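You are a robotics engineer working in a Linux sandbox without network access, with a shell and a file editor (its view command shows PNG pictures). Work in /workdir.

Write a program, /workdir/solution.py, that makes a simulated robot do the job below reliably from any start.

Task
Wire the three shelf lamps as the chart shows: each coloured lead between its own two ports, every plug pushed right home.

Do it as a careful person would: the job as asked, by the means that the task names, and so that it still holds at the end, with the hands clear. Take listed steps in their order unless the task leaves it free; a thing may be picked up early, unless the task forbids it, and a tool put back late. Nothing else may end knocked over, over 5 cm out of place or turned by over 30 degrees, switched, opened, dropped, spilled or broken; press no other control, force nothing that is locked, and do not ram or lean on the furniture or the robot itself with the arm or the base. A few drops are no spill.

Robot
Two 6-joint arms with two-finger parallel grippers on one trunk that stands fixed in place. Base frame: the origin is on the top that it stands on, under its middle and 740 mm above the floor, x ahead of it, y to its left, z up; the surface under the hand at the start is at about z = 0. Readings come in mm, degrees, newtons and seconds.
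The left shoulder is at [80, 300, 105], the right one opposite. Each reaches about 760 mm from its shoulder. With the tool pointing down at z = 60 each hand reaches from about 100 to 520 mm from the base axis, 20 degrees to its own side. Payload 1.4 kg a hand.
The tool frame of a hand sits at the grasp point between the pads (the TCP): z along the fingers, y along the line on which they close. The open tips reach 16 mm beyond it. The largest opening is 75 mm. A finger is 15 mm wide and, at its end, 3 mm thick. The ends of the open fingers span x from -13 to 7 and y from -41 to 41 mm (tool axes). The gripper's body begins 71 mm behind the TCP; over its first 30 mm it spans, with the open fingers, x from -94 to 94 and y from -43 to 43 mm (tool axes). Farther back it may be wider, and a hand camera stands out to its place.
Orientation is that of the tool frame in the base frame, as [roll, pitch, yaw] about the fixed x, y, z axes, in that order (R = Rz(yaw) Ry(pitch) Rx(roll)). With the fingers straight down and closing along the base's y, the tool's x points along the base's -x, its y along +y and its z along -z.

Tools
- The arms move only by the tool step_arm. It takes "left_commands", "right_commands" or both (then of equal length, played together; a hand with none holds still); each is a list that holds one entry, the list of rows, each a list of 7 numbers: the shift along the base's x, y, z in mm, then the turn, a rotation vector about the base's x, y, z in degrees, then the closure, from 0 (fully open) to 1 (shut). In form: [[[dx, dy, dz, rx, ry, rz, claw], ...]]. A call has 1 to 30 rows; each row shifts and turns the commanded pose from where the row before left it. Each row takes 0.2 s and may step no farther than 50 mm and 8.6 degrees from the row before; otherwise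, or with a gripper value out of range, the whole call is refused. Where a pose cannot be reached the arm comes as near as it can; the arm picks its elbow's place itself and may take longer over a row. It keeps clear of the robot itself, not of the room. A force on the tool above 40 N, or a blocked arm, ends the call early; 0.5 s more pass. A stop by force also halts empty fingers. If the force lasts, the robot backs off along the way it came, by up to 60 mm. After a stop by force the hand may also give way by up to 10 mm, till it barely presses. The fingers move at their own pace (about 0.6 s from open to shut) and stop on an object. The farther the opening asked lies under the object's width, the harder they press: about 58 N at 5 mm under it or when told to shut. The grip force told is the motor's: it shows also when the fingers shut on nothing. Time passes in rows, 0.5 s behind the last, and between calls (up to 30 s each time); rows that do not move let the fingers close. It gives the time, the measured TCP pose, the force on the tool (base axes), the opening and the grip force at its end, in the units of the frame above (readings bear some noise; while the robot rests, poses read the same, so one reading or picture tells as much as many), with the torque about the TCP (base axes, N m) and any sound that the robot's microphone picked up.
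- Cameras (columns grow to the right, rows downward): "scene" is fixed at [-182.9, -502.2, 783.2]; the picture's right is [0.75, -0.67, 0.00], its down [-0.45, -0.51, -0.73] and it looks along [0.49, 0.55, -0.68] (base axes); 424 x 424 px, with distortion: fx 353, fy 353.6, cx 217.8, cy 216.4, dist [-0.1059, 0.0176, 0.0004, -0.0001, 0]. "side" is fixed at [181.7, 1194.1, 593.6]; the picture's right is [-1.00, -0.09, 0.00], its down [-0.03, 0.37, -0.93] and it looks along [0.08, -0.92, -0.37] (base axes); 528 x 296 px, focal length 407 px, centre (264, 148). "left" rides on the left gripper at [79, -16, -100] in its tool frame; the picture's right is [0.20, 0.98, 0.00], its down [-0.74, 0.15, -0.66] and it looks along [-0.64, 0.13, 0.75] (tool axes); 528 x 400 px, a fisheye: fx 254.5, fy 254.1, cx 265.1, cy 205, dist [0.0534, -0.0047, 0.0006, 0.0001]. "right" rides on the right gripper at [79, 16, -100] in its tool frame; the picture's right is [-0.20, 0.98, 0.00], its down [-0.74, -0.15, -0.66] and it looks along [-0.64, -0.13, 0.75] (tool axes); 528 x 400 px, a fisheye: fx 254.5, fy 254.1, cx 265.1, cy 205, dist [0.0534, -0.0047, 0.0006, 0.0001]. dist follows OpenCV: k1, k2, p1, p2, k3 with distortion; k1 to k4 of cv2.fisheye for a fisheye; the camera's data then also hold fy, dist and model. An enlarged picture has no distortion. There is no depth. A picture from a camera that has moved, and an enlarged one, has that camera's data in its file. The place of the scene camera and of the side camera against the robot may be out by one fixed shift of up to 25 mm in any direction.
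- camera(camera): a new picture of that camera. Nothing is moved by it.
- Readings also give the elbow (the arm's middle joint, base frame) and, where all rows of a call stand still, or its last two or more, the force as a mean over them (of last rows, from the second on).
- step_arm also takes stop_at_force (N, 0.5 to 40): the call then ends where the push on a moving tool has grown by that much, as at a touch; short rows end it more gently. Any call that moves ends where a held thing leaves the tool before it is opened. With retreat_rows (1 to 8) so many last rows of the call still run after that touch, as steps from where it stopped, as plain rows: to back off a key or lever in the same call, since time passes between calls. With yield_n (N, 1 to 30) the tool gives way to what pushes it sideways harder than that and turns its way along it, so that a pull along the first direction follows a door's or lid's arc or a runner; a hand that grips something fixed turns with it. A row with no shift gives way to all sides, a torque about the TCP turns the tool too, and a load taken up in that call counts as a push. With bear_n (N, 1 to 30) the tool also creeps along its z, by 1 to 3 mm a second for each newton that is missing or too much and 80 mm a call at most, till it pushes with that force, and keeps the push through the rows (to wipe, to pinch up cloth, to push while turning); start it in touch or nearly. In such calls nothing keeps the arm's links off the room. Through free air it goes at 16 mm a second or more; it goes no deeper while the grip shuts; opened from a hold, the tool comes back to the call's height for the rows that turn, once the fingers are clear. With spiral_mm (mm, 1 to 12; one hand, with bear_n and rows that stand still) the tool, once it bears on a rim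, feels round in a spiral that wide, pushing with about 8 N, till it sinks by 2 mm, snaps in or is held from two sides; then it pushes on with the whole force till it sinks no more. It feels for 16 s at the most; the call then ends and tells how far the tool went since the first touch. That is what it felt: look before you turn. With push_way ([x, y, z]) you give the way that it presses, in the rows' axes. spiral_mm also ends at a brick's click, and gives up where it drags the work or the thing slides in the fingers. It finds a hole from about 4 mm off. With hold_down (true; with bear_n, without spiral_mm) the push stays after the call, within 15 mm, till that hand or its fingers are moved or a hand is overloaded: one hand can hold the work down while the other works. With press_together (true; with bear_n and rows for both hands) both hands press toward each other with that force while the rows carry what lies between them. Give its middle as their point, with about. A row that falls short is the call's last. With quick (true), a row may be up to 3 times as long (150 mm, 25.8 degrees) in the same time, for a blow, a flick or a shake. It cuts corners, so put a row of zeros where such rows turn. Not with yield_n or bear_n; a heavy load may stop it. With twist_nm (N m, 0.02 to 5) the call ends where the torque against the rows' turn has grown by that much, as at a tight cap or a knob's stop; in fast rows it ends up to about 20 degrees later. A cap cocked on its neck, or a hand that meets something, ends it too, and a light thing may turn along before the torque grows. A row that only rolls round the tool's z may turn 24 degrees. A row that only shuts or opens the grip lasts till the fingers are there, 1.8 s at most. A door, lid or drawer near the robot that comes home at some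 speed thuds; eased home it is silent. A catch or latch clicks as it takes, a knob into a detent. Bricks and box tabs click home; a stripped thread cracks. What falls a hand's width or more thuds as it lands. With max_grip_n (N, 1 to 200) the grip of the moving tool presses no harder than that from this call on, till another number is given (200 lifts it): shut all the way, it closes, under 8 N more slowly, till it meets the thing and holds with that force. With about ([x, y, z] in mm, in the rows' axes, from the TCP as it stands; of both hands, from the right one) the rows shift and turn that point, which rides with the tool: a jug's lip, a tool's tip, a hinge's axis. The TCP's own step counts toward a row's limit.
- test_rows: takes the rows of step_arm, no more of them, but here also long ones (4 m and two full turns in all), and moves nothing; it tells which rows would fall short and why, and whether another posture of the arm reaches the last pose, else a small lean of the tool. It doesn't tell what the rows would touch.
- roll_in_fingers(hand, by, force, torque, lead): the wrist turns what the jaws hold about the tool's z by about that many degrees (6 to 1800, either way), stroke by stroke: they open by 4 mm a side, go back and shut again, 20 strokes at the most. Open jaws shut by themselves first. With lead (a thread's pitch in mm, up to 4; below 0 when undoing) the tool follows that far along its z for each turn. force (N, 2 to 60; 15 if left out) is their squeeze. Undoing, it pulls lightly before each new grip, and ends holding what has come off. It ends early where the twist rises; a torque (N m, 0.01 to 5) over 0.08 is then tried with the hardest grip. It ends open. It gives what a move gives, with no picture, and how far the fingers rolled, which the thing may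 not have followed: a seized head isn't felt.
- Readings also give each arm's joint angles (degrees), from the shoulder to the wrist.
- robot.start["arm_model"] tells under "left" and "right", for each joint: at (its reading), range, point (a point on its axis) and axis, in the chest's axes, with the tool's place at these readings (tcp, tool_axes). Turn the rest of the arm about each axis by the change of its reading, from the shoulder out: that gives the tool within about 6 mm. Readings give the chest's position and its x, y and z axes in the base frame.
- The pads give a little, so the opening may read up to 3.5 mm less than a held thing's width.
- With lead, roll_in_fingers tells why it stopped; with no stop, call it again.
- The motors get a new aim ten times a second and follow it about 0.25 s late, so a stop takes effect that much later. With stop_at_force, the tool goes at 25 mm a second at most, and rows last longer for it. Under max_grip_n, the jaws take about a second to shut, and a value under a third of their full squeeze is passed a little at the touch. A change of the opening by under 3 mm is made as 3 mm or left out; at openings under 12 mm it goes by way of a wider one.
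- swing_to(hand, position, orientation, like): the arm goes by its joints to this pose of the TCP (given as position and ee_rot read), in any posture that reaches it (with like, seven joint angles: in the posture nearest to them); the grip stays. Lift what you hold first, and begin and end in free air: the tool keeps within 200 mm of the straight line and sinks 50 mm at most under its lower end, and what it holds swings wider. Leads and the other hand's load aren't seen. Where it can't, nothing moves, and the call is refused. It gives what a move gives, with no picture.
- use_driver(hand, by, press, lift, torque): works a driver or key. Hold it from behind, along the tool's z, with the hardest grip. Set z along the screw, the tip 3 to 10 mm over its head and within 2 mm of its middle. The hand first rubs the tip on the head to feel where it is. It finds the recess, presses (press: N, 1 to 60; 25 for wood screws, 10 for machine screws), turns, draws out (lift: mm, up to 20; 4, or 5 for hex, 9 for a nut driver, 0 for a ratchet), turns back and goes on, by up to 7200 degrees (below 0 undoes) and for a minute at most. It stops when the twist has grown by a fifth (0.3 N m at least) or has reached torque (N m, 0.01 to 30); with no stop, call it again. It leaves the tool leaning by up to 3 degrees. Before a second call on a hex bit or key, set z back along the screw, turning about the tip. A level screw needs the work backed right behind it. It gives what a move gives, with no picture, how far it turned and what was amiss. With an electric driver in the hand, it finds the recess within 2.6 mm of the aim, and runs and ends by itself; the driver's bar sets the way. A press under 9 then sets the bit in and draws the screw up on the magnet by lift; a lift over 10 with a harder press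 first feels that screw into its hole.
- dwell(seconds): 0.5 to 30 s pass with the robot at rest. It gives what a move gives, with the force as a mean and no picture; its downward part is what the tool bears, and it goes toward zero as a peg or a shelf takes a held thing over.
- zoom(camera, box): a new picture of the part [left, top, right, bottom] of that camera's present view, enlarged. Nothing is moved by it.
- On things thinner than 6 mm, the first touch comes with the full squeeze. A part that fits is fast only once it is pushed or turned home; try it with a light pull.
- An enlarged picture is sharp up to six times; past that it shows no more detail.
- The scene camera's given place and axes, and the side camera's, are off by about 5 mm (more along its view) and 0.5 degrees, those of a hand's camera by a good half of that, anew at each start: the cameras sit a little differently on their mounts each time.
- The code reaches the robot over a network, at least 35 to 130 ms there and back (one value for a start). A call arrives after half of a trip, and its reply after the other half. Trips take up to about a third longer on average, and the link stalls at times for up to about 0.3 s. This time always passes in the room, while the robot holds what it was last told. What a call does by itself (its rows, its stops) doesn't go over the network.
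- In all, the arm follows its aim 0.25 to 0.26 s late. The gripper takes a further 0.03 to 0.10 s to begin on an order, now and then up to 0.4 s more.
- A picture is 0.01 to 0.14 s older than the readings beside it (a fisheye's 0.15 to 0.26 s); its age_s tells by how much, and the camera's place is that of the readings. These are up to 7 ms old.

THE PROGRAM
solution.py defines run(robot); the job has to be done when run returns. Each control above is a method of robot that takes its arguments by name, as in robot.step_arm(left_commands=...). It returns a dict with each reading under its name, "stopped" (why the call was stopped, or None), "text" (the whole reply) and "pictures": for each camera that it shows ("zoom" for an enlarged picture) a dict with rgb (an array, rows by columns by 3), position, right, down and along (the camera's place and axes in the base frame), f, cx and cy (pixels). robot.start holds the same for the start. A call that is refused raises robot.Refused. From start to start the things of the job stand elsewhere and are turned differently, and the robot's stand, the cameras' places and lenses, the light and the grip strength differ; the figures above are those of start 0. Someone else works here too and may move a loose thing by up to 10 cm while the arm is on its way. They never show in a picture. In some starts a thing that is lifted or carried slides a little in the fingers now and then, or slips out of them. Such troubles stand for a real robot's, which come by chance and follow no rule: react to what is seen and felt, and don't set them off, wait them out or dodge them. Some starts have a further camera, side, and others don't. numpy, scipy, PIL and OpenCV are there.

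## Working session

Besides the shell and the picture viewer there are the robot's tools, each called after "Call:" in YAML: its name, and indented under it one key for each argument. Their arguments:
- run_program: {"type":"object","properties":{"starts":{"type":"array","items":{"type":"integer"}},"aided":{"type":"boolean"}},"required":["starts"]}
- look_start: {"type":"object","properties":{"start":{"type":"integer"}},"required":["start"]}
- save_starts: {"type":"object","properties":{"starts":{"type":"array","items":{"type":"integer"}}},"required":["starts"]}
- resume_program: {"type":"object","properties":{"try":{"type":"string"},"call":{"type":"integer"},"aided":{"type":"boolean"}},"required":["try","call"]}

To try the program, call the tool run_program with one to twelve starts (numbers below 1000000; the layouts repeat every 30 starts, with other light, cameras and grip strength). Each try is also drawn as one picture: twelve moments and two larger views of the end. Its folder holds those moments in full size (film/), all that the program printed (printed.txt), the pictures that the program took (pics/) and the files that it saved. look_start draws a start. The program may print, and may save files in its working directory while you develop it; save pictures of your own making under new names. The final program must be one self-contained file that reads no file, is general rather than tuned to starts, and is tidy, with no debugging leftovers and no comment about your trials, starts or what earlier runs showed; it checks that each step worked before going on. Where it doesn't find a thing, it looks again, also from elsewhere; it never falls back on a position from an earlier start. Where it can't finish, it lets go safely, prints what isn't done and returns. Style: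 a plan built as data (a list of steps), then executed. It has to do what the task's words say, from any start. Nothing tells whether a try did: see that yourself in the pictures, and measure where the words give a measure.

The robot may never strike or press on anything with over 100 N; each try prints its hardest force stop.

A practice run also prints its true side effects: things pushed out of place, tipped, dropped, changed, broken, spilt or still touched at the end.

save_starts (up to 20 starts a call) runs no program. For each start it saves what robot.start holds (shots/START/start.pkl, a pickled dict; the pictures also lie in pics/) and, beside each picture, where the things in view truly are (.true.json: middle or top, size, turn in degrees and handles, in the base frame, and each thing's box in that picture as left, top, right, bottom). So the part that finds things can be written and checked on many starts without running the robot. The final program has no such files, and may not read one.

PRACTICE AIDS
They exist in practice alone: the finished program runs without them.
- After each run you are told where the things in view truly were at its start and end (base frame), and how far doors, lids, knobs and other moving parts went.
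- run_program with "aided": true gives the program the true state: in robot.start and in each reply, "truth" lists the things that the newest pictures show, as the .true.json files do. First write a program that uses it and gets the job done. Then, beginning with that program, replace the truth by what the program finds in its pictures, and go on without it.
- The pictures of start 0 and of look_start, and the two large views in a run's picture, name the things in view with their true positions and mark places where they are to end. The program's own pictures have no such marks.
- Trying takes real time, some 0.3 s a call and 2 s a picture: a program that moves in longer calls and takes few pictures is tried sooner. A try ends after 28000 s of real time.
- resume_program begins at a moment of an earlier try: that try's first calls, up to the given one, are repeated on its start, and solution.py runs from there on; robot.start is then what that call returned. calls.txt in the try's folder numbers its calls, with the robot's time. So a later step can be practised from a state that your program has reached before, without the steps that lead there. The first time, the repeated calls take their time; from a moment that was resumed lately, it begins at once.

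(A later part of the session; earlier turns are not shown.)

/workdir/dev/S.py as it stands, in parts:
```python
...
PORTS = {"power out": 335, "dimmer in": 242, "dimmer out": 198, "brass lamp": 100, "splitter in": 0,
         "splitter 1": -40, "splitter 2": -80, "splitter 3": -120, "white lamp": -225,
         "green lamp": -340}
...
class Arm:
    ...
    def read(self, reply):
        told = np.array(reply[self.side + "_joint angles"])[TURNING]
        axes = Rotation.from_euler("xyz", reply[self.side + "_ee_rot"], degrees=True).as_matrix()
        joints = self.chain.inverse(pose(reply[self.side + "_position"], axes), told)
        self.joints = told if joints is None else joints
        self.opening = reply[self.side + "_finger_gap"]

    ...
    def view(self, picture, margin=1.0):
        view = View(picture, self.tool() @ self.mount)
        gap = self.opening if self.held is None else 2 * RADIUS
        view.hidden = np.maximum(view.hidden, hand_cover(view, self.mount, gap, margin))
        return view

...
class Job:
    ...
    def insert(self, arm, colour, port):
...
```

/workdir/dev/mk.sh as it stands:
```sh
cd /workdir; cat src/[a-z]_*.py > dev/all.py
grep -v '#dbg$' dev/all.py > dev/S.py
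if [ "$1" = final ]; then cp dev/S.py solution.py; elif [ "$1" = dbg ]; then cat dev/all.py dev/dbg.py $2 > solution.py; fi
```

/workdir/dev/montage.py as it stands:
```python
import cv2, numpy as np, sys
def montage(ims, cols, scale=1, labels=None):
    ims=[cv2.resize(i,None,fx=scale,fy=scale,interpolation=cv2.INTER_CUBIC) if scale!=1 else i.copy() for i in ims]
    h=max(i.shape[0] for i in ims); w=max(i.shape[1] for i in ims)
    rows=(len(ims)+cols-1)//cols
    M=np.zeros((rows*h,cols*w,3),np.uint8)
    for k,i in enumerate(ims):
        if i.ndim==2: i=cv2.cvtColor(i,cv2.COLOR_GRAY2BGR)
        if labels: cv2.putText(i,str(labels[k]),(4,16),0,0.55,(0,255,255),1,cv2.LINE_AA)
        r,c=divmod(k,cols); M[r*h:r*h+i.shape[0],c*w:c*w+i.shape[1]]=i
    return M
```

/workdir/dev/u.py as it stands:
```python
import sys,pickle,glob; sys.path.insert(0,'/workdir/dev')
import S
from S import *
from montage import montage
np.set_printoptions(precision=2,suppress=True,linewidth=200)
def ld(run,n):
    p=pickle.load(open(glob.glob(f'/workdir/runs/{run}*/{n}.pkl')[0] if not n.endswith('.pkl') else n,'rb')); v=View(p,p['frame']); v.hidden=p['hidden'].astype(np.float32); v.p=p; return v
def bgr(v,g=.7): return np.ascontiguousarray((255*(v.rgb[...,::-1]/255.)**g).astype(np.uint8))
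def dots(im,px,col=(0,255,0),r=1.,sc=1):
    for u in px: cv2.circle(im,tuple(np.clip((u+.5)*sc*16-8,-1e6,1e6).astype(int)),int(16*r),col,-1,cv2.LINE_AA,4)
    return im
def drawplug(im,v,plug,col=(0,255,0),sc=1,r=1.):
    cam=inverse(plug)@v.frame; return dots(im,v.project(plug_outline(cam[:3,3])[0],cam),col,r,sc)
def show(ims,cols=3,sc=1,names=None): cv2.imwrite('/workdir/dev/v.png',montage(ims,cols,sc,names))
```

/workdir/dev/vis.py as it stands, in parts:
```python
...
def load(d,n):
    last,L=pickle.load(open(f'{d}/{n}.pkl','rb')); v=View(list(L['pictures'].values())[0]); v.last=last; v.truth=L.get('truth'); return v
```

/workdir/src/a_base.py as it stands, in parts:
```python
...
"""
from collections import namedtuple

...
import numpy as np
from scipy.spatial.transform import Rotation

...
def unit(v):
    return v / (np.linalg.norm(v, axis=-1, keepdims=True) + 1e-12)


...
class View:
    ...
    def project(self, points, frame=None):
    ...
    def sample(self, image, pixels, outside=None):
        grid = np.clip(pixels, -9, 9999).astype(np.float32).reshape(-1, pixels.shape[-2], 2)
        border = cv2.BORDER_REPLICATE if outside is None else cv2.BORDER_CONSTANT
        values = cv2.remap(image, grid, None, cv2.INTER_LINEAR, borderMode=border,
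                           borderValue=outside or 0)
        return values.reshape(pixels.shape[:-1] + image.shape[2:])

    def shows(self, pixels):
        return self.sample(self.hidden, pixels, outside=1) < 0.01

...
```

Call:
run_program:
  starts: [1,6,7,11,21,25]
  aided: true

```text
start 1: the program crashed; ended at 36 s after 17 calls; force stops 0; side effects: none; picture: runs/016_start1/film.png
truly, at the start (base frame, mm): red lead middle [243.0, 54.0, 3.0]; red barrel plug middle [342.0, 126.0, 7.0], turned -75.0 degrees; red barrel plug middle [364.0, 39.0, 7.0], turned -75.0 degrees; blue lead middle [159.0, 139.0, 3.0]; blue barrel plug middle [234.0, 236.0, 7.0], turned -59.0 degrees; blue barrel plug middle [280.0, 159.0, 7.0], turned -59.0 degrees; yellow lead middle [270.0, -404.0, 3.0]; yellow barrel plug middle [382.0, -354.0, 7.0], turned -88.0 degrees; yellow barrel plug middle [386.0, -444.0, 7.0], turned -88.0 degrees; black lead middle [234.0, -129.0, 4.0]; black barrel plug middle [351.0, -92.0, 6.0], turned -94.0 degrees; black barrel plug middle [345.0, -182.0, 6.0], turned -94.0 degrees; orange lead middle [222.0, -61.0, 3.0]; orange barrel plug middle [344.0, -45.0, 7.0], turned -104.0 degrees; orange barrel plug middle [322.0, -132.0, 7.0], turned -104.0 degrees; wiring chart middle [643.0, -82.0, 178.0], turned -86.0 degrees
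truly, at the end (base frame, mm): red lead middle [243.0, 54.0, 3.0]; red barrel plug middle [342.0, 126.0, 7.0], turned -75.0 degrees; red barrel plug middle [364.0, 39.0, 7.0], turned -75.0 degrees; blue lead middle [159.0, 139.0, 3.0]; blue barrel plug middle [234.0, 236.0, 7.0], turned -59.0 degrees; blue barrel plug middle [280.0, 159.0, 7.0], turned -59.0 degrees; yellow lead middle [270.0, -404.0, 3.0]; yellow barrel plug middle [382.0, -354.0, 7.0], turned -88.0 degrees; yellow barrel plug middle [386.0, -444.0, 7.0], turned -88.0 degrees; black lead middle [234.0, -129.0, 4.0]; black barrel plug middle [351.0, -92.0, 6.0], turned -94.0 degrees; black barrel plug middle [345.0, -182.0, 6.0], turned -94.0 degrees; orange lead middle [222.0, -61.0, 3.0]; orange barrel plug middle [344.0, -45.0, 7.0], turned -104.0 degrees; orange barrel plug middle [322.0, -132.0, 7.0], turned -104.0 degrees; wiring chart middle [643.0, -82.0, 178.0], turned -86.0 degrees
Traceback (most recent call last):
  File "solution.py", line 1203, in run
    def run(robot): _run(_Spy(robot))
                    ~~~~^^^^^^^^^^^^^
  File "solution.py", line 1214, in _run
    job.go(arm, leaning((-120, y * s, 100), 0, 0), OPEN)
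    ~~~~~~^^^^^^^^^^^^^^^^^^^^^^^^^^^^^^^^^^^^^^^^^^^^^^
  File "solution.py", line 857, in go
    path = route(arm, goal, self.seated, height)
  File "solution.py", line 794, in route
    raise Trouble(f"the {arm.side} arm can't reach there")
<run_path>.Trouble: the left arm can't reach there

start 6: the program crashed; ended at 71 s after 37 calls; force stops 0; side effects: none; picture: runs/016_start6/film.png
truly, at the start (base frame, mm): red lead middle [216.0, 214.0, 4.0]; red barrel plug middle [308.0, 295.0, 7.0], turned -70.0 degrees; red barrel plug middle [339.0, 211.0, 6.0], turned -71.0 degrees; blue lead middle [254.0, 394.0, 3.0]; blue barrel plug middle [345.0, 476.0, 7.0], turned -70.0 degrees; blue barrel plug middle [376.0, 391.0, 7.0], turned -70.0 degrees; yellow lead middle [162.0, -44.0, 3.0]; yellow barrel plug middle [283.0, -25.0, 7.0], turned -103.0 degrees; yellow barrel plug middle [263.0, -113.0, 7.0], turned -103.0 degrees; black lead middle [243.0, -68.0, 5.0]; black barrel plug middle [352.0, -24.0, 7.0], turned -87.0 degrees; black barrel plug middle [357.0, -113.0, 7.0], turned -87.0 degrees; orange lead middle [273.0, 162.0, 3.0]; orange barrel plug middle [396.0, 166.0, 7.0], turned -109.0 degrees; orange barrel plug middle [364.0, 82.0, 7.0], turned -109.0 degrees; wiring chart middle [647.0, 167.0, 178.0], turned -92.0 degrees
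truly, at the end (base frame, mm): red lead middle [216.0, 214.0, 4.0]; red barrel plug middle [308.0, 295.0, 7.0], turned -70.0 degrees; red barrel plug middle [339.0, 211.0, 6.0], turned -71.0 degrees; blue lead middle [254.0, 394.0, 3.0]; blue barrel plug middle [345.0, 476.0, 7.0], turned -70.0 degrees; blue barrel plug middle [376.0, 391.0, 7.0], turned -70.0 degrees; yellow lead middle [162.0, -44.0, 3.0]; yellow barrel plug middle [283.0, -25.0, 7.0], turned -103.0 degrees; yellow barrel plug middle [263.0, -113.0, 7.0], turned -103.0 degrees; black lead middle [243.0, -68.0, 5.0]; black barrel plug middle [352.0, -24.0, 7.0], turned -87.0 degrees; black barrel plug middle [357.0, -113.0, 7.0], turned -87.0 degrees; orange lead middle [273.0, 162.0, 3.0]; orange barrel plug middle [396.0, 166.0, 7.0], turned -109.0 degrees; orange barrel plug middle [364.0, 82.0, 7.0], turned -109.0 degrees; wiring chart middle [647.0, 167.0, 178.0], turned -92.0 degrees
Traceback (most recent call last):
  File "solution.py", line 1203, in run
    def run(robot): _run(_Spy(robot))
                    ~~~~^^^^^^^^^^^^^
  File "solution.py", line 1214, in _run
    job.go(arm, leaning((-120, y * s, 100), 0, 0), OPEN)
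    ~~~~~~^^^^^^^^^^^^^^^^^^^^^^^^^^^^^^^^^^^^^^^^^^^^^^
  File "solution.py", line 857, in go
    path = route(arm, goal, self.seated, height)
  File "solution.py", line 794, in route
    raise Trouble(f"the {arm.side} arm can't reach there")
<run_path>.Trouble: the right arm can't reach there

start 7: the program ran to its end; ended at 76 s after 40 calls; force stops 0; side effects: none; picture: runs/016_start7/film.png
truly, at the start (base frame, mm): red lead middle [267.0, 184.0, 3.0]; red barrel plug middle [389.0, 196.0, 7.0], turned -106.0 degrees; red barrel plug middle [365.0, 110.0, 7.0], turned -106.0 degrees; blue lead middle [259.0, 377.0, 3.0]; blue barrel plug middle [379.0, 357.0, 7.0], turned -121.0 degrees; blue barrel plug middle [333.0, 280.0, 7.0], turned -121.0 degrees; yellow lead middle [201.0, -150.0, 3.0]; yellow barrel plug middle [322.0, -129.0, 7.0], turned -102.0 degrees; yellow barrel plug middle [303.0, -217.0, 7.0], turned -102.0 degrees; black lead middle [161.0, -36.0, 3.0]; black barrel plug middle [272.0, 16.0, 7.0], turned -86.0 degrees; black barrel plug middle [278.0, -73.0, 7.0], turned -86.0 degrees; orange lead middle [259.0, -29.0, 5.0]; orange barrel plug middle [371.0, 13.0, 7.0], turned -91.0 degrees; orange barrel plug middle [370.0, -77.0, 7.0], turned -91.0 degrees; wiring chart middle [634.0, 37.0, 178.0], turned -93.0 degrees
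truly, at the end (base frame, mm): red lead middle [267.0, 184.0, 3.0]; red barrel plug middle [389.0, 196.0, 7.0], turned -106.0 degrees; red barrel plug middle [365.0, 110.0, 7.0], turned -106.0 degrees; blue lead middle [259.0, 377.0, 3.0]; blue barrel plug middle [379.0, 357.0, 7.0], turned -121.0 degrees; blue barrel plug middle [333.0, 280.0, 7.0], turned -121.0 degrees; yellow lead middle [201.0, -150.0, 3.0]; yellow barrel plug middle [322.0, -129.0, 7.0], turned -102.0 degrees; yellow barrel plug middle [303.0, -217.0, 7.0], turned -102.0 degrees; black lead middle [161.0, -36.0, 3.0]; black barrel plug middle [272.0, 16.0, 7.0], turned -86.0 degrees; black barrel plug middle [278.0, -73.0, 7.0], turned -86.0 degrees; orange lead middle [259.0, -29.0, 5.0]; orange barrel plug middle [371.0, 13.0, 7.0], turned -91.0 degrees; orange barrel plug middle [370.0, -77.0, 7.0], turned -91.0 degrees

start 11: the program ran to its end; ended at 77 s after 40 calls; force stops 0; side effects: none; picture: runs/016_start11/film.png
truly, at the start (base frame, mm): red lead middle [213.0, 120.0, 3.0]; red barrel plug middle [333.0, 97.0, 6.0], turned -125.0 degrees; red barrel plug middle [285.0, 20.0, 7.0], turned -119.0 degrees; blue lead middle [155.0, 119.0, 5.0]; blue barrel plug middle [253.0, 189.0, 7.0], turned -74.0 degrees; blue barrel plug middle [276.0, 113.0, 7.0], turned -75.0 degrees; yellow lead middle [254.0, -357.0, 3.0]; yellow barrel plug middle [373.0, -386.0, 7.0], turned -125.0 degrees; yellow barrel plug middle [321.0, -459.0, 7.0], turned -125.0 degrees; black lead middle [178.0, -97.0, 3.0]; black barrel plug middle [294.0, -58.0, 7.0], turned -93.0 degrees; black barrel plug middle [290.0, -148.0, 7.0], turned -93.0 degrees; orange lead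 middle [271.0, -12.0, 5.0]; orange barrel plug middle [389.0, 16.0, 7.0], turned -100.0 degrees; orange barrel plug middle [374.0, -72.0, 7.0], turned -100.0 degrees; wiring chart middle [652.0, -34.0, 178.0], turned -91.0 degrees
truly, at the end (base frame, mm): red lead middle [213.0, 120.0, 3.0]; red barrel plug middle [333.0, 97.0, 6.0], turned -125.0 degrees; red barrel plug middle [285.0, 20.0, 7.0], turned -119.0 degrees; blue lead middle [155.0, 119.0, 5.0]; blue barrel plug middle [253.0, 189.0, 7.0], turned -74.0 degrees; blue barrel plug middle [276.0, 113.0, 7.0], turned -75.0 degrees; yellow lead middle [254.0, -357.0, 3.0]; yellow barrel plug middle [373.0, -386.0, 7.0], turned -125.0 degrees; yellow barrel plug middle [321.0, -459.0, 7.0], turned -125.0 degrees; black lead middle [178.0, -97.0, 3.0]; black barrel plug middle [294.0, -58.0, 7.0], turned -93.0 degrees; black barrel plug middle [290.0, -148.0, 7.0], turned -93.0 degrees; orange lead middle [271.0, -12.0, 5.0]; orange barrel plug middle [389.0, 16.0, 7.0], turned -100.0 degrees; orange barrel plug middle [374.0, -72.0, 7.0], turned -100.0 degrees

start 21: the program crashed; ended at 53 s after 26 calls; force stops 0; side effects: none; picture: runs/016_start21/film.png
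truly, at the start (base frame, mm): red lead middle [245.0, 189.0, 4.0]; red barrel plug middle [329.0, 270.0, 6.0], turned -67.0 degrees; red barrel plug middle [371.0, 193.0, 7.0], turned -72.0 degrees; blue lead middle [223.0, 255.0, 3.0]; blue barrel plug middle [326.0, 321.0, 7.0], turned -79.0 degrees; blue barrel plug middle [343.0, 233.0, 7.0], turned -80.0 degrees; yellow lead middle [202.0, -225.0, 3.0]; yellow barrel plug middle [314.0, -174.0, 7.0], turned -87.0 degrees; yellow barrel plug middle [318.0, -264.0, 7.0], turned -87.0 degrees; black lead middle [206.0, -54.0, 3.0]; black barrel plug middle [327.0, -32.0, 7.0], turned -101.0 degrees; black barrel plug middle [309.0, -121.0, 7.0], turned -101.0 degrees; orange lead middle [234.0, 179.0, 6.0]; orange barrel plug middle [366.0, 119.0, 6.0], turned -122.0 degrees; orange barrel plug middle [250.0, 73.0, 7.0], turned -139.0 degrees; wiring chart middle [638.0, 73.0, 178.0], turned -91.0 degrees
truly, at the end (base frame, mm): red lead middle [245.0, 189.0, 4.0]; red barrel plug middle [329.0, 270.0, 6.0], turned -67.0 degrees; red barrel plug middle [371.0, 193.0, 7.0], turned -72.0 degrees; blue lead middle [223.0, 255.0, 3.0]; blue barrel plug middle [326.0, 321.0, 7.0], turned -79.0 degrees; blue barrel plug middle [343.0, 233.0, 7.0], turned -80.0 degrees; yellow lead middle [202.0, -225.0, 3.0]; yellow barrel plug middle [314.0, -174.0, 7.0], turned -87.0 degrees; yellow barrel plug middle [318.0, -264.0, 7.0], turned -87.0 degrees; black lead middle [206.0, -54.0, 3.0]; black barrel plug middle [327.0, -32.0, 7.0], turned -101.0 degrees; black barrel plug middle [309.0, -121.0, 7.0], turned -101.0 degrees; orange lead middle [234.0, 179.0, 6.0]; orange barrel plug middle [366.0, 119.0, 6.0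], turned -122.0 degrees; orange barrel plug middle [250.0, 73.0, 7.0], turned -139.0 degrees; wiring chart middle [638.0, 73.0, 178.0], turned -91.0 degrees
Traceback (most recent call last):
  File "solution.py", line 1203, in run
    def run(robot): _run(_Spy(robot))
                    ~~~~^^^^^^^^^^^^^
  File "solution.py", line 1208, in _run
    job.train(arm)
    ~~~~~~~~~^^^^^
  File "solution.py", line 937, in train
    self.go(arm, leaning((x, y * inward + 0.5 * arm.stand[1, 3], z), heading * inward, lean), OPEN)
    ~~~~~~~^^^^^^^^^^^^^^^^^^^^^^^^^^^^^^^^^^^^^^^^^^^^^^^^^^^^^^^^^^^^^^^^^^^^^^^^^^^^^^^^^^^^^^^^
  File "solution.py", line 857, in go
    path = route(arm, goal, self.seated, height)
  File "solution.py", line 794, in route
    raise Trouble(f"the {arm.side} arm can't reach there")
<run_path>.Trouble: the right arm can't reach there

start 25: the program ran to its end; ended at 78 s after 40 calls; force stops 0; side effects: none; picture: runs/016_start25/film.png
truly, at the start (base frame, mm): red lead middle [218.0, 63.0, 3.0]; red barrel plug middle [335.0, 100.0, 7.0], turned -94.0 degrees; red barrel plug middle [329.0, 10.0, 7.0], turned -94.0 degrees; blue lead middle [199.0, 268.0, 3.0]; blue barrel plug middle [321.0, 258.0, 7.0], turned -116.0 degrees; blue barrel plug middle [281.0, 177.0, 7.0], turned -116.0 degrees; yellow lead middle [217.0, -311.0, 3.0]; yellow barrel plug middle [314.0, -237.0, 7.0], turned -74.0 degrees; yellow barrel plug middle [338.0, -323.0, 7.0], turned -74.0 degrees; black lead middle [266.0, -165.0, 3.0]; black barrel plug middle [380.0, -120.0, 7.0], turned -90.0 degrees; black barrel plug middle [380.0, -210.0, 7.0], turned -90.0 degrees; orange lead middle [241.0, 19.0, 4.0]; orange barrel plug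 middle [358.0, 55.0, 7.0], turned -94.0 degrees; orange barrel plug middle [352.0, -35.0, 7.0], turned -94.0 degrees; wiring chart middle [640.0, 8.0, 178.0], turned -92.0 degrees
truly, at the end (base frame, mm): red lead middle [218.0, 63.0, 3.0]; red barrel plug middle [335.0, 100.0, 7.0], turned -94.0 degrees; red barrel plug middle [329.0, 10.0, 7.0], turned -94.0 degrees; blue lead middle [199.0, 268.0, 3.0]; blue barrel plug middle [321.0, 258.0, 7.0], turned -116.0 degrees; blue barrel plug middle [281.0, 177.0, 7.0], turned -116.0 degrees; yellow lead middle [217.0, -311.0, 3.0]; yellow barrel plug middle [314.0, -237.0, 7.0], turned -74.0 degrees; yellow barrel plug middle [338.0, -323.0, 7.0], turned -74.0 degrees; black lead middle [266.0, -165.0, 3.0]; black barrel plug middle [380.0, -120.0, 7.0], turned -90.0 degrees; black barrel plug middle [380.0, -210.0, 7.0], turned -90.0 degrees; orange lead middle [241.0, 19.0, 4.0]; orange barrel plug middle [358.0, 55.0, 7.0], turned -94.0 degrees; orange barrel plug middle [352.0, -35.0, 7.0], turned -94.0 degrees
```

```bash
cd /workdir; for d in runs/016*; do echo $d; grep -v ' pic ' $d/log.txt | cut -c1-230 | grep -v ' fix \[.*0\.[6-9]'; done
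```

```text
runs/016_start1
    0 c0 left board [-436.3   73.1] 0.88
    0 c0 right board [-431.1   71.8] 0.78
   11 c2 left mount [ 2.3  1.  -0.1 -0.   0.3  0.2] 0.875
   20 c8   seen ora[-104.8  -59.2]-13/1.00 red[-86.2 205.8]16/0.96 blu[-194.5  321.7]34/0.95 blu[-146.7  243.7]30/0.93 bla[ -82.5 -107.4]-5/0.91 bla[-77.2 -18.2]-8/0.65
   24 c10   seen red[-86.7 204. ]12/0.99 blu[-148.8  239.7]29/0.97 red[-64.5 116.8]12/0.97 ora[-85.3  27. ]-17/0.97 blu[-196.2  317.7]30/0.97
   24 c10 left errors [ 1.8 -0.5 -0.2 -0.  -0.1  0.5  0.9  0.9  1.5  1.6  0.5 -0.2  0.9  0.5 -2.1 -0.  -0.2 -0.1]
   33 c15   seen red[-86.2 204.3]14/0.99 red[-63.1 117. ]13/0.98 blu[-149.3  240.3]30/0.98
   36 c17   seen ora[-84.2  26.4]-15/1.00 blu[-150.1  241.9]31/0.99 red[-62.7 118.2]16/0.99 red[-86.5 205. ]14/0.93 bla[-76.8 -17.5]-5/0.90
runs/016_start11
    0 c0 left board [-432.    76.6] 0.87
    0 c0 right board [-431.8   77.2] 0.67
   11 c2 left mount [-0.5  0.   5.4  0.1  0.1 -0. ] 0.925
   20 c8   seen red[-143.3   89.6]-30/0.94 bla[-137.2  -74. ]-3/0.93 bla[-131.5   17. ]-1/0.87 blu[-149.5  194.9]19/0.86 red[-96.1 165.5]-36/0.85 blu[-171.8  274. ]20/0.84 ora[-56.4  -1.4]-15/0.76
   24 c10   seen red[-144.8   88.9]-30/0.98 red[-98.4 165.4]-36/0.98 blu[-151.2  190. ]13/0.98 blu[-176.6  268.1]18/0.95 ora[-39.7  88.7]-12/0.93
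   24 c10 left errors [ 4.1 -4.7  0.2 -0.  -0.2  0.9  1.6  0.5 -1.7  1.7  0.5 -0.   0.7  0.2 -1.9  0.2 -0.3  0.1]
   32 c15   seen red[-97.7 164.9]-36/0.99 ora[-39.2  89.1]-11/0.98 blu[-152.2  190.5]15/0.97
   36 c17   seen ora[-55.8   0.3]-11/0.99 red[-144.5   88.8]-30/0.99 blu[-150.7  193.4]17/0.97 red[-97.1 165.5]-36/0.96 ora[-38.9  89.6]-10/0.93 blu[-176.  269.]15/0.92 bla[-133.1   17.3]-3/0.89
   39 c19   seen red[-143.6   89.4]-29/0.96 bla[-137.3  -73.5]-3/0.94 blu[-151.8  192.5]17/0.94 red[-97.4 165.5]-37/0.94 bla[-132.8   16.5]-2/0.87
   45 c22 right mount [-0.4  3.1  2.5 -0.1 -0.2  0.2] 0.8125
   54 c28   seen red[-143.5   88.5]-29/0.99 blu[-150.9  192.7]19/0.98 red[-95.8 164.9]-34/0.95 bla[-136.8  -74.3]-2/0.91 bla[-132.2   15.7]-1/0.88
   58 c30   seen ora[-55.2   0.5]-10/0.92 bla[-137.9  -75. ]-4/0.84 yel[-106.9 -390.2]-32/0.81
   58 c30 right errors [-2.1  0.2  0.2  0.1 -0.2  0.7  0.7  1.   1.   1.3  0.5 -0.1  0.1  0.  -2.2  0.1 -0.2  0.1]
   68 c35   seen yel[-109.3 -392.3]-36/1.00 yel[ -56.4 -319.8]-36/0.99
   71 c37   seen yel[ -54.8 -321.2]-37/0.97 ora[-53.6   0.2]-10/0.96 ora[-37.6  86.5]-14/0.92 yel[-108.5 -390.5]-33/0.86 bla[-137.2  -75. ]-4/0.80 bla[-133.3   17.6]0/0.77
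   74 c39   seen ora[-37.7  87.9]-11/1.00 red[-143.7   89.2]-30/0.98 yel[ -58.2 -317.4]-36/0.96 bla[-137.1  -74. ]-3/0.91 bla[-132.9   17.4]1/0.89
runs/016_start21
    0 c0 left board [-430.5  -70.6] 0.9
    0 c0 right board [-440.8  -67.5] 0.79
   11 c2 left mount [ 1.6 -1.3  6.6  0.   0.2 -0. ] 0.825
   20 c8   seen blu[-83.4 165.5]14/0.98 yel[-113.6 -249.2]3/0.98 red[-99.8 203.1]24/0.98 red[-57.1 123.7]18/0.98 ora[-181.6  -10.5]-49/0.96 bla[-118.2 -198.2]-12/0.93 blu[-102.   254.3]17/0.92 bla[-102.6 -109.6]-12/0.83
   24 c10   seen blu[-84.5 160.5]9/1.00 red[-56.4 121.6]18/0.99 red[-99.9 200.4]23/0.98 ora[-64.5  37.9]-33/0.98 blu[-102.7  248.2]10/0.93
   24 c10 left errors [ 6.3 -2.8 -0.1 -0.   0.2  0.7  3.1 -1.1 -0.9  1.1  0.4  0.1  0.6  0.2 -1.3 -0.2 -0.3  0. ]
   34 c15   seen blu[-83.4 159.7]8/1.00 blu[-101.7  248.2]10/1.00 red[-55.9 121.8]19/0.98 red[-98.5 200.3]23/0.97 ora[-61.9  37.4]-36/0.75
   37 c17   seen ora[-63.4  37.5]-32/1.00 blu[-83.7 160.7]10/1.00 red[-99.4 200.6]23/1.00 blu[-102.1  250. ]13/0.99
   40 c19   seen ora[-63.2  38. ]-31/1.00 red[-56.5 122.3]18/1.00 blu[-84.5 162.2]13/0.99 red[-99.6 200.8]23/0.99 ora[-181.5  -11.7]-49/0.99 blu[-102.   248.6]11/0.96 bla[-100.9 -109.7]-13/0.93
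   47 c22 right mount [ 2.  -1.7  1.5  0.1 -0.  -0.1] 0.9125
runs/016_start25
    0 c0 left board [-431.8  -27.8] 0.94
    0 c0 right board [-445.3  -27. ] 0.71
    8 c2 left mount [-1.1 -0.6  7.1  0.2 -0.2  0.1] 0.85
   17 c8   seen red[-92.5  75.3]-3/0.92 bla[ -48.4 -234.8]-2/0.90 blu[-147.2  148.7]-28/0.89 blu[-107.   230.8]-24/0.89 bla[ -47.3 -144.4]2/0.82 ora[-76.6 -61.9]-7/0.78 ora[-67.   30.4]0/0.69
   22 c10   seen blu[-108.   227.2]-26/0.99 blu[-148.6  145.9]-28/0.99 red[-93.1  73.6]-5/0.99 ora[-70.8  29. ]-7/0.98
   22 c10 left errors [-1.8  1.8 -0.2  0.  -0.1  0.4  1.2  0.8  1.5  1.2  0.5  0.1  0.6  0.2 -1.5  0.1 -0.1 -0.1]
   32 c15   seen blu[-148.   145.7]-27/1.00 blu[-108.3  227.8]-26/0.99
   35 c17   seen ora[-69.7  29.1]-5/1.00 red[-98.6 -15.6]-5/1.00 red[-92.6  74. ]-4/1.00 ora[-75.5 -59.9]-4/0.98 blu[-147.3  146.5]-26/0.98 blu[-106.3  227.8]-24/0.96
   39 c19   seen ora[-76.  -60.6]-4/1.00 red[-98.3 -15.4]-4/1.00 ora[-69.6  29.2]-5/1.00 blu[-146.9  147.6]-25/0.98 blu[-106.8  228.2]-25/0.95 bla[ -47.9 -144.6]-1/0.90 red[-92.5  74.2]-4/0.88
   45 c22 right mount [-1.4 -3.  -0.6 -0.1 -0.  -0.1] 0.8625
   54 c28   seen ora[-69.7  28.9]-3/0.98 red[-91.9  74.1]-3/0.97 red[-97.8 -16.4]-4/0.97 blu[-146.5  147.4]-28/0.96 blu[-105.2  230.7]-23/0.94 yel[-111.8 -260.8]17/0.91 bla[ -47.7 -235.2]1/0.81 bla[ -46.5 -144.6]3/0.77
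   58 c30   seen yel[-114.1 -259.1]17/0.99 ora[-76.5 -60.7]-1/0.90 bla[ -48.5 -147.6]-2/0.88 bla[ -48.9 -236.2]3/0.87
   58 c30 right errors [-3.2 -4.3 -0.6 -0.1  0.  -0.2 -2.8 -2.9  0.5  1.6  0.3 -0.9 -0.2 -0.3 -1.2  0.3 -0.1  0.1]
   67 c35   seen yel[ -88.3 -345.6]15/0.99 yel[-114.1 -258.6]17/0.99 bla[ -48.  -236.3]-0/0.88 bla[ -48.  -146.2]0/0.80
   71 c37   seen red[-98.3 -15.5]-4/0.98 yel[-113.2 -259.3]16/0.98 ora[-75.9 -60.5]-3/0.98 yel[ -87.8 -346.8]14/0.96 ora[-69.3  29.1]-4/0.95 bla[ -47.5 -145.7]1/0.93 bla[ -47.1 -235.4]1/0.81
   74 c39   seen red[-98.1 -15.6]-4/1.00 ora[-69.4  28.8]-4/0.99 red[-92.1  74.6]-4/0.98 yel[-112.9 -258.3]22/0.92 bla[ -47.3 -145.3]-0/0.92 bla[ -47.2 -235. ]0/0.86 yel[ -89.9 -344.1]18/0.77
runs/016_start6
    0 c0 left board [-435.3 -117.9] 0.76
    0 c0 right board [-431.5 -130.1] 0.81
   12 c2 left mount [-1.1  1.5 -1.1  0.2  0.  -0.3] 0.775
   20 c8   seen yel[-164.2 -241. ]-15/0.97 yel[-143.6 -150.3]-9/0.97 red[-91.3  90.1]22/0.97 ora[-63.4 -46.4]-17/0.95 red[-122.3  174.8]24/0.93 bla[ -71.6 -237.6]1/0.84 bla[ -77.  -148.2]1/0.74
   24 c10   seen ora[-67.2 -45. ]-21/0.96 red[-90.8  89.4]18/0.95 blu[-83.8 355.6]20/0.94 ora[-33.   36.7]-21/0.94 red[-121.4  174.2]21/0.93 blu[-51.2 274.2]26/0.91
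   24 c10 left errors [ 4.6  0.5  0.7 -0.2 -0.4  0.8  0.8 -3.7 -2.1  1.9  0.9  0.3  0.2 -0.1 -0.8  0.2  0.1  0.1]
   34 c15   seen blu[-82.9 357.9]24/0.97 ora[-33.5  38.1]-21/0.96 red[-121.1  173.9]20/0.96
   37 c17   seen red[-121.1  174.4]20/0.99 ora[-34.2  37.7]-20/0.99 ora[-66.  -45.2]-20/0.98 blu[-51.  272.6]23/0.97 blu[-84.1 357.3]26/0.96 red[-90.7  90.2]21/0.95
   40 c19   seen red[-121.   173.1]22/0.97 red[-90.3  89.4]21/0.97 ora[-64.3 -45.5]-18/0.96 ora[-29.9  36.8]-16/0.93 blu[-51.7 272.6]28/0.93 bla[ -75.7 -147.2]2/0.88 blu[-81.  357.9]28/0.85
   46 c22 right mount [ 0.1 -1.5  2.2 -0.1  0.   0.1] 0.95
   55 c28   seen yel[-143.5 -151.1]-9/0.99 red[-121.6  174.1]21/0.97 yel[-164.2 -241.1]-14/0.96 red[-90.4  90. ]21/0.95 ora[-33.2  37.3]-17/0.94 bla[ -70.5 -237.8]2/0.85
   59 c30   seen yel[-163.6 -242.3]-15/0.98 yel[-142.8 -153.5]-13/0.91 bla[ -71.7 -239.3]4/0.87 bla[ -76.  -151.4]0/0.84
   59 c30 right errors [-1.9  6.1  0.2  0.3 -0.1  1.   0.2 -0.3 -1.7  1.8  0.5 -0.9 -0.6 -0.1 -1.  -0.  -0.3 -0.1]
   68 c35   seen bla[ -70.9 -238.9]3/0.87 bla[ -74.8 -149.3]1/0.80
   71 c37   seen yel[-163.4 -241.6]-14/0.98 yel[-143.4 -152.1]-11/0.98 bla[ -75.2 -148.2]4/0.95 ora[-64.  -48.7]-21/0.95 ora[-31.6  34.8]-23/0.93 bla[ -70.1 -237.6]3/0.92
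runs/016_start7
    0 c0 left board [-435.8  -20.4] 0.93
    0 c0 right board [-433.1  -27. ] 0.72
    9 c2 left mount [-0.9  2.7  2.4 -0.2 -0.1  0.4] 0.8375
   17 c8   seen yel[-105.5 -157.6]-12/1.00 yel[-123.2 -245.3]-11/0.99 bla[-155.9   -8.6]2/0.93 blu[-95.  251.6]-28/0.89 bla[-149.8  -96.5]4/0.88 red[-39.2 169. ]-15/0.88 ora[ -56.6 -100.9]0/0.70
   22 c10   seen red[-63.2  81.1]-17/0.98 red[-39.3 167.9]-16/0.98 ora[-57.  -11.8]-1/0.97
   22 c10 left errors [ 0.6 -0.8  0.5 -0.1  0.1 -0.1  0.5 -1.8 -1.5  1.   0.4 -0.3  0.9  0.2 -1.5  0.1 -0.1  0.1]
   31 c15   seen red[-38.8 167.7]-16/1.00 blu[-95.7 248.3]-31/1.00 red[-62.9  81.3]-16/0.98
   34 c17   seen red[-62.9  81.3]-16/1.00 ora[-56.7 -12.5]-2/0.99 blu[-95.4 248.8]-30/0.96 blu[-49.1 326.6]-30/0.94 red[-37.2 168.6]-10/0.93
   37 c19   seen yel[-105.  -156.6]-12/1.00 ora[ -57.4 -101.9]-1/0.99 blu[-95.5 250.5]-30/0.97 red[-38.6 168.3]-15/0.95 blu[-48.8 328.4]-28/0.90 bla[-149.2  -96.1]4/0.89 ora[-56.3 -13.7]-3/0.86 bla[-150.7   -8.7]-1/0.66
   44 c22 right mount [-0.7  0.8  6.  -0.  -0.1  0. ] 0.875
   53 c28   seen yel[-104.7 -158.8]-14/0.97 red[-62.7  82.5]-14/0.97 yel[-122.9 -249.4]-16/0.94 bla[-154.1   -7.4]4/0.94 ora[-53.9 -10. ]3/0.94 red[-38.6 168.6]-15/0.93 bla[-148.2  -99.1]3/0.92
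   57 c30   seen yel[-105.2 -157.4]-14/0.97 yel[-124.5 -244.7]-12/0.97 ora[ -57.8 -103.4]-1/0.96 ora[-58.3 -13.8]0/0.81 bla[-147.4  -96. ]4/0.64
   57 c30 right errors [-3.  -6.8 -0.9 -0.3  0.3 -0.3 -0.2 -3.5  1.6  1.3  0.  -1.2 -0.3  0.4 -1.7  0.2  0.3  0.1]
   65 c35   seen yel[-123.3 -245.2]-12/0.98 yel[-105.1 -155.9]-11/0.95 ora[ -57.  -101.4]0/0.90
   68 c37   seen ora[ -57.6 -102.5]-1/1.00 yel[-124.1 -247. ]-12/1.00 yel[-105.4 -157.9]-12/0.99 ora[-57.1 -13.2]-3/0.97 bla[-150.   -96.2]6/0.84
   71 c39   seen yel[-105.  -159.2]-13/0.99 red[-62.4  81.7]-16/0.99 yel[-124.5 -248.3]-14/0.95 red[-38.  168.6]-16/0.93 bla[-148.6  -96.8]7/0.86 ora[ -55.5 -100.7]2/0.76
```

```bash
cd /workdir/dev; cat > ms.py <<'E'
import sys,pickle,glob,cv2,numpy as np
sys.path.insert(0,'/workdir/dev')
from montage import montage
# usage: ms.py cols scale run_start/name ...
cols=int(sys.argv[1]); sc=float(sys.argv[2]); ims=[];names=[]
for a in sys.argv[3:]:
    d,n=a.split('/')
    for nn in n.split(','):
      for f in sorted(glob.glob(f'/workdir/runs/{d}/{nn}*.pkl')):
        p=pickle.load(open(f,'rb')); im=(255*(p['rgb'][...,::-1]/255.)**.7).astype(np.uint8)
        ims.append(im); names.append(f.split('start')[1][:-4])
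cv2.imwrite('/workdir/dev/v.png',montage(ims,cols,sc,names))
E
python3 ms.py 3 0.8 '016_start7/*c,*z' '016_start11/*c'
```

```text
(no output)
```

View /workdir/dev/v.png

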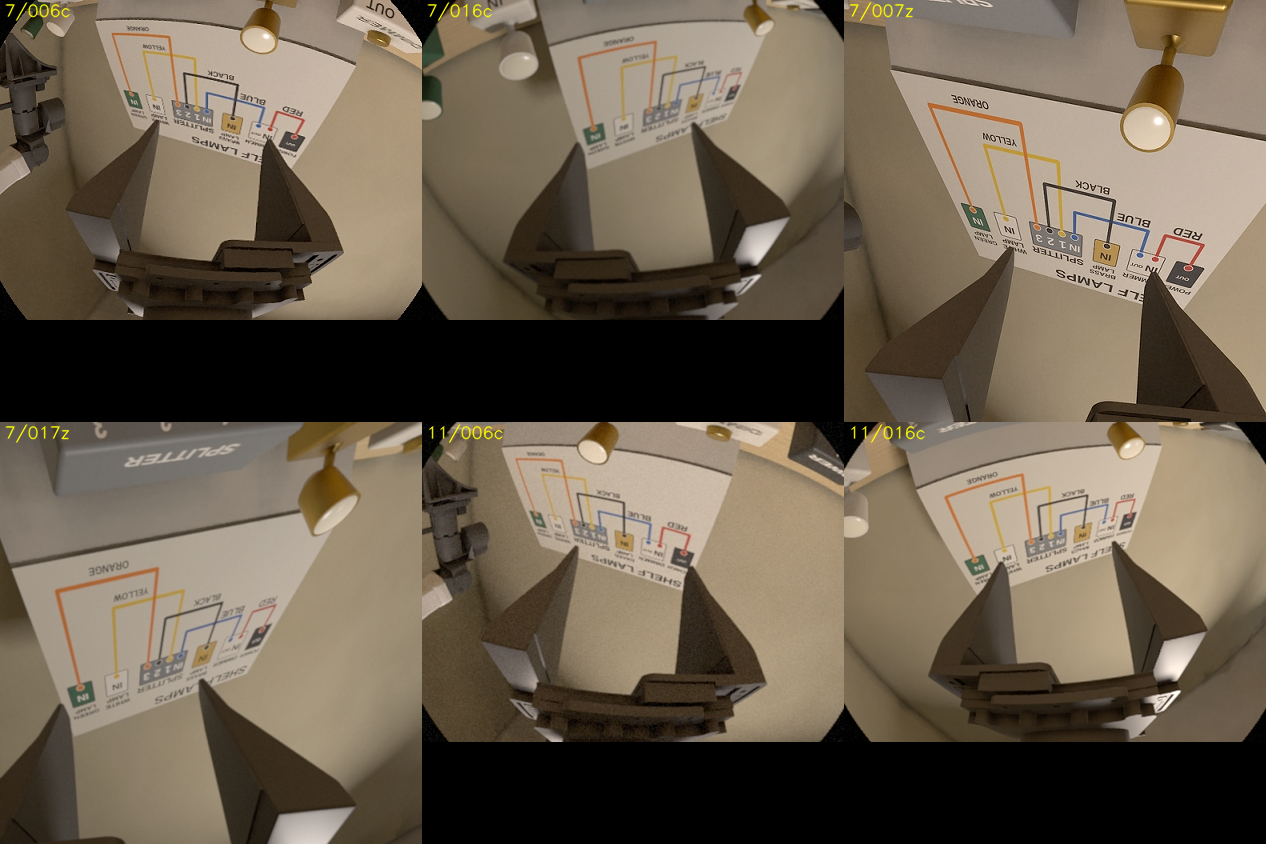

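```bash
cd /workdir; cat > src/bb_chart.py <<'E'


# ---------------------------------------------------------------- the chart

CHART_FOOT, CHART_UP = np.array([104, 0, 98]), np.array([0.5, 0, 0.866])
INKS = {"red": (0.15, 1, 1), "orange": (0.03, 0.5, 1), "yellow": (0.05, 0.22, 1), "blue": (1, 0.55, 0.08),
        "black": (1, 1, 1)}        # how much red, green and blue light each ink takes away


def chart_readings(view):
    """Count what lines across the chart's wires say: the colours at the ports, from left to right.

    The chart draws the ports in a row, in the order that they have on the board. Just under that
    row a line crosses one wire to a port, and so each colour twice.
    """
    inks, readings = unit(np.array(list(INKS.values()))), Counter()
    y, up = np.meshgrid(np.arange(360, -360, -1), np.arange(90, 240, 2))
    for slant in np.linspace(-0.09, 0.09, 7):
        pixels = view.project(CHART_FOOT + y[..., None] * Y + (up + slant * y)[..., None] * CHART_UP)
        light = cv2.GaussianBlur(np.log(view.sample(view.rgb, pixels) + 3), (5, 1), 1.0)
        paper = cv2.morphologyEx(light, cv2.MORPH_CLOSE, np.ones((1, 15), np.uint8))
        ink = cv2.blur(paper - light, (3, 1))
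        strength, white = ink.max(2), paper.min(2)
        wires = (strength > 0.3) & (strength == cv2.dilate(strength, np.ones((1, 11), np.uint8)))
        wires &= (white > np.percentile(white, 90) - 0.3) & view.shows(pixels)
        for row in np.flatnonzero(wires.sum(1) == len(PORTS)):
            colours = [list(INKS)[k] for k in (ink[row, wires[row]] @ inks.T).argmax(1)]
            if set(Counter(colours).values()) == {2}:
                readings[tuple(colours)] += 1
    return readings
E
sed -i 's/^from collections import namedtuple/from collections import Counter, namedtuple/' src/a_base.py
sed -i 's#cat src/\[a-z\]_\*.py#cat $(LC_ALL=C ls src/*.py)#' dev/mk.sh; sh dev/mk.sh; cd dev; cat > t9.py <<'E'
from u import *
import time
ims=[]
for f in sorted(glob.glob('../runs/016*/*z.pkl')):
    v=ld('',f); t=time.time(); print(f,[(''.join(c[:2] for c in k),n) for k,n in chart_readings(v).most_common(3)],round(time.time()-t,2))
    y, up = np.meshgrid(np.arange(360, -360, -1), np.arange(300, 0, -1))
    ims.append(v.sample(bgr(v),v.project(CHART_FOOT + y[..., None] * Y + up[..., None] * CHART_UP)))
show(ims[:6],2,.7)
E
python3 t9.py
```

```text
../runs/016_start1/007z.pkl [] 0.1
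../runs/016_start11/007z.pkl [('rereblblblyebloryeor', 70)] 0.1
../runs/016_start11/017z.pkl [('rereblblblyebloryeor', 73)] 0.1
../runs/016_start21/007z.pkl [('rereblblblyebloryeor', 85)] 0.1
../runs/016_start25/007z.pkl [('rereblblblyebloryeor', 85)] 0.1
../runs/016_start25/017z.pkl [('rereblblblyebloryeor', 2)] 0.1
../runs/016_start6/007z.pkl [('rereblblblyebloryeor', 85)] 0.1
../runs/016_start6/017z.pkl [] 0.1
../runs/016_start7/007z.pkl [('rereblblblyebloryeor', 83)] 0.1
../runs/016_start7/017z.pkl [('rereblblblyebloryeor', 3)] 0.1
```

View /workdir/dev/v.png

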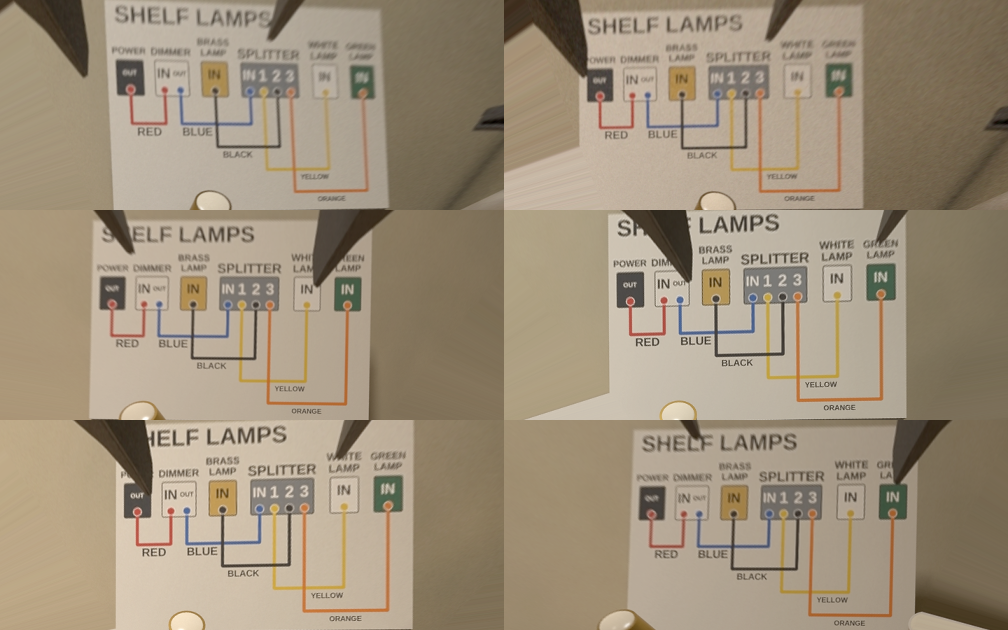

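```bash
cd /workdir/dev; cat > t10.py <<'E'
from u import *
for f in sorted(glob.glob('../runs/016*/*z.pkl')):
    view=ld('',f)
    y, up = np.meshgrid(np.arange(360, -360, -1), np.arange(90, 240, 2)); best=[]
    for slant in np.linspace(-0.09, 0.09, 7):
        pixels = view.project(CHART_FOOT + y[..., None] * Y + (up + slant * y)[..., None] * CHART_UP)
        light = cv2.GaussianBlur(np.log(view.sample(view.rgb, pixels) + 3), (5, 1), 1.0)
        paper = cv2.morphologyEx(light, cv2.MORPH_CLOSE, np.ones((1, 15), np.uint8))
        ink = cv2.blur(paper - light, (3, 1))
        strength, white = ink.max(2), paper.min(2)
        wires = (strength > 0.18) & (strength == cv2.dilate(strength, np.ones((1, 11), np.uint8)))
        wires &= (white > np.percentile(white, 90) - 0.45) & view.shows(pixels)
        for row in np.flatnonzero(wires.sum(1) == 10):
            if 140<up[row,0]<175: best.append(ink[row,wires[row]])
    print(f[8:],len(best)); 
    if best: m=np.median(best,0); print(' '.join(f'{k.max():.2f}:'+','.join(f'{q:.0f}' for q in 10*k/k.max()) for k in m))
E
python3 t10.py
```

```text
016_start1/007z.pkl 44
0.86:3,9,10 0.79:3,9,10 0.72:10,8,4 0.83:9,9,10 0.58:10,9,5 0.44:1,2,10 0.64:9,9,10 0.46:2,7,10 0.32:1,3,10 0.35:2,7,10
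016_start11/007z.pkl 41
0.87:2,9,10 0.86:2,9,10 0.78:10,8,3 0.89:9,9,10 0.67:10,8,4 0.55:1,3,10 0.82:9,9,10 0.60:1,6,10 0.46:1,3,10 0.45:2,7,10
016_start11/017z.pkl 37
0.71:3,9,10 0.78:3,9,10 0.73:10,8,4 1.03:9,9,10 0.85:10,8,3 0.73:0,2,10 1.11:9,9,10 0.94:1,5,10 0.84:0,2,10 0.99:0,5,10
016_start21/007z.pkl 59
1.10:2,9,10 1.11:2,9,10 1.10:10,7,2 1.27:10,10,10 1.08:10,7,3 0.96:0,2,10 1.33:9,10,10 1.08:1,5,10 0.87:0,2,10 0.98:1,5,10
016_start25/007z.pkl 57
1.05:2,9,10 1.07:2,9,10 0.99:10,7,3 1.19:9,10,10 0.96:10,8,3 0.82:0,2,10 1.28:9,9,10 0.94:1,5,10 0.74:1,2,10 0.81:1,6,10
016_start25/017z.pkl 36
0.68:4,9,10 0.77:3,9,10 0.73:10,9,5 1.07:9,9,10 0.87:10,8,4 0.74:0,2,10 1.22:9,9,10 0.90:1,5,10 0.88:0,2,10 1.05:1,5,10
016_start6/007z.pkl 60
0.77:2,9,10 0.80:2,9,10 0.75:10,8,3 0.90:9,10,10 0.74:10,8,3 0.69:0,2,10 0.91:9,9,10 0.76:1,6,10 0.66:0,2,10 0.66:1,6,10
016_start6/017z.pkl 39
0.39:5,9,10 0.45:5,9,10 0.40:10,10,8 0.66:8,9,10 0.48:10,10,7 0.35:2,3,10 0.77:8,9,10 0.52:2,7,10 0.44:1,3,10 0.65:2,6,10
016_start7/007z.pkl 44
1.19:2,9,10 1.22:2,9,10 1.16:10,7,2 1.40:9,10,10 1.16:10,7,3 1.03:0,2,10 1.52:9,9,10 1.20:1,5,10 0.97:1,2,10 1.12:1,5,10
016_start7/017z.pkl 29
0.34:4,9,10 0.38:4,9,10 0.39:10,9,5 0.55:9,10,10 0.54:10,8,4 0.49:0,2,10 0.70:9,10,10 0.62:1,6,10 0.62:0,2,10 0.76:1,6,10
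```

```bash
cd /workdir; python3 - <<'E'
import re
p='src/bb_chart.py'; s=open(p).read()
s=s.replace('''INKS = {"red": (0.15, 1, 1), "orange": (0.03, 0.5, 1), "yellow": (0.05, 0.22, 1), "blue": (1, 0.55, 0.08),
        "black": (1, 1, 1)}        # how much red, green and blue light each ink takes away''','''INKS = {"red": (0.28, 0.9, 1), "orange": (0.12, 0.58, 1), "yellow": (0.05, 0.25, 1), "blue": (1, 0.8, 0.38),
        "black": (0.9, 0.93, 1)}        # how much red, green and blue light each ink takes away''')
s=s.replace('''    inks, readings = unit(np.array(list(INKS.values()))), Counter()
''','''    names, readings = list(INKS) * 2, Counter()
    inks = unit(np.array([INKS[name] for name in names]))
''')
s=s.replace("strength > 0.3","strength > 0.18").replace("90) - 0.3","90) - 0.45")
s=s[:s.index("            colours = [")]+'''            match = unit(ink[row, wires[row]]) @ inks.T
            wire, chosen = linear_sum_assignment(-match)
            if (match[wire, chosen] > np.maximum(0.96, match.max(1) - 0.02)).all():
                readings[tuple(names[k] for k in chosen)] += 1
    return readings
'''
open(p,'w').write(s)
E
sed -i 's/^from scipy.spatial.transform import Rotation/from scipy.optimize import linear_sum_assignment\n&/' src/a_base.py; sh dev/mk.sh; cd dev; python3 t9.py; python3 ms.py 2 1.15 016_start6/019 016_start7/010 016_start11/009 016_start21/009 016_start25/009 016_start1/009
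```

```text
../runs/016_start1/007z.pkl [('rereblblblyebloryeor', 80), ('reblorblblyebloryere', 1), ('blrereblblyebloryeor', 1)] 0.1
../runs/016_start11/007z.pkl [('rereblblblyebloryeor', 81)] 0.1
../runs/016_start11/017z.pkl [('rereblblblyebloryeor', 74)] 0.1
../runs/016_start21/007z.pkl [('rereblblblyebloryeor', 84), ('reblreblblblyeoryeor', 1)] 0.1
../runs/016_start25/007z.pkl [('rereblblblyebloryeor', 83)] 0.1
../runs/016_start25/017z.pkl [('rereblblblyebloryeor', 81)] 0.1
../runs/016_start6/007z.pkl [('rereblblblyebloryeor', 89), ('reblreblblyebloryeor', 1)] 0.1
../runs/016_start6/017z.pkl [('rereblblblyebloryeor', 29)] 0.1
../runs/016_start7/007z.pkl [('rereblblblyebloryeor', 81)] 0.1
../runs/016_start7/017z.pkl [('rereblblblyebloryeor', 88)] 0.1
```

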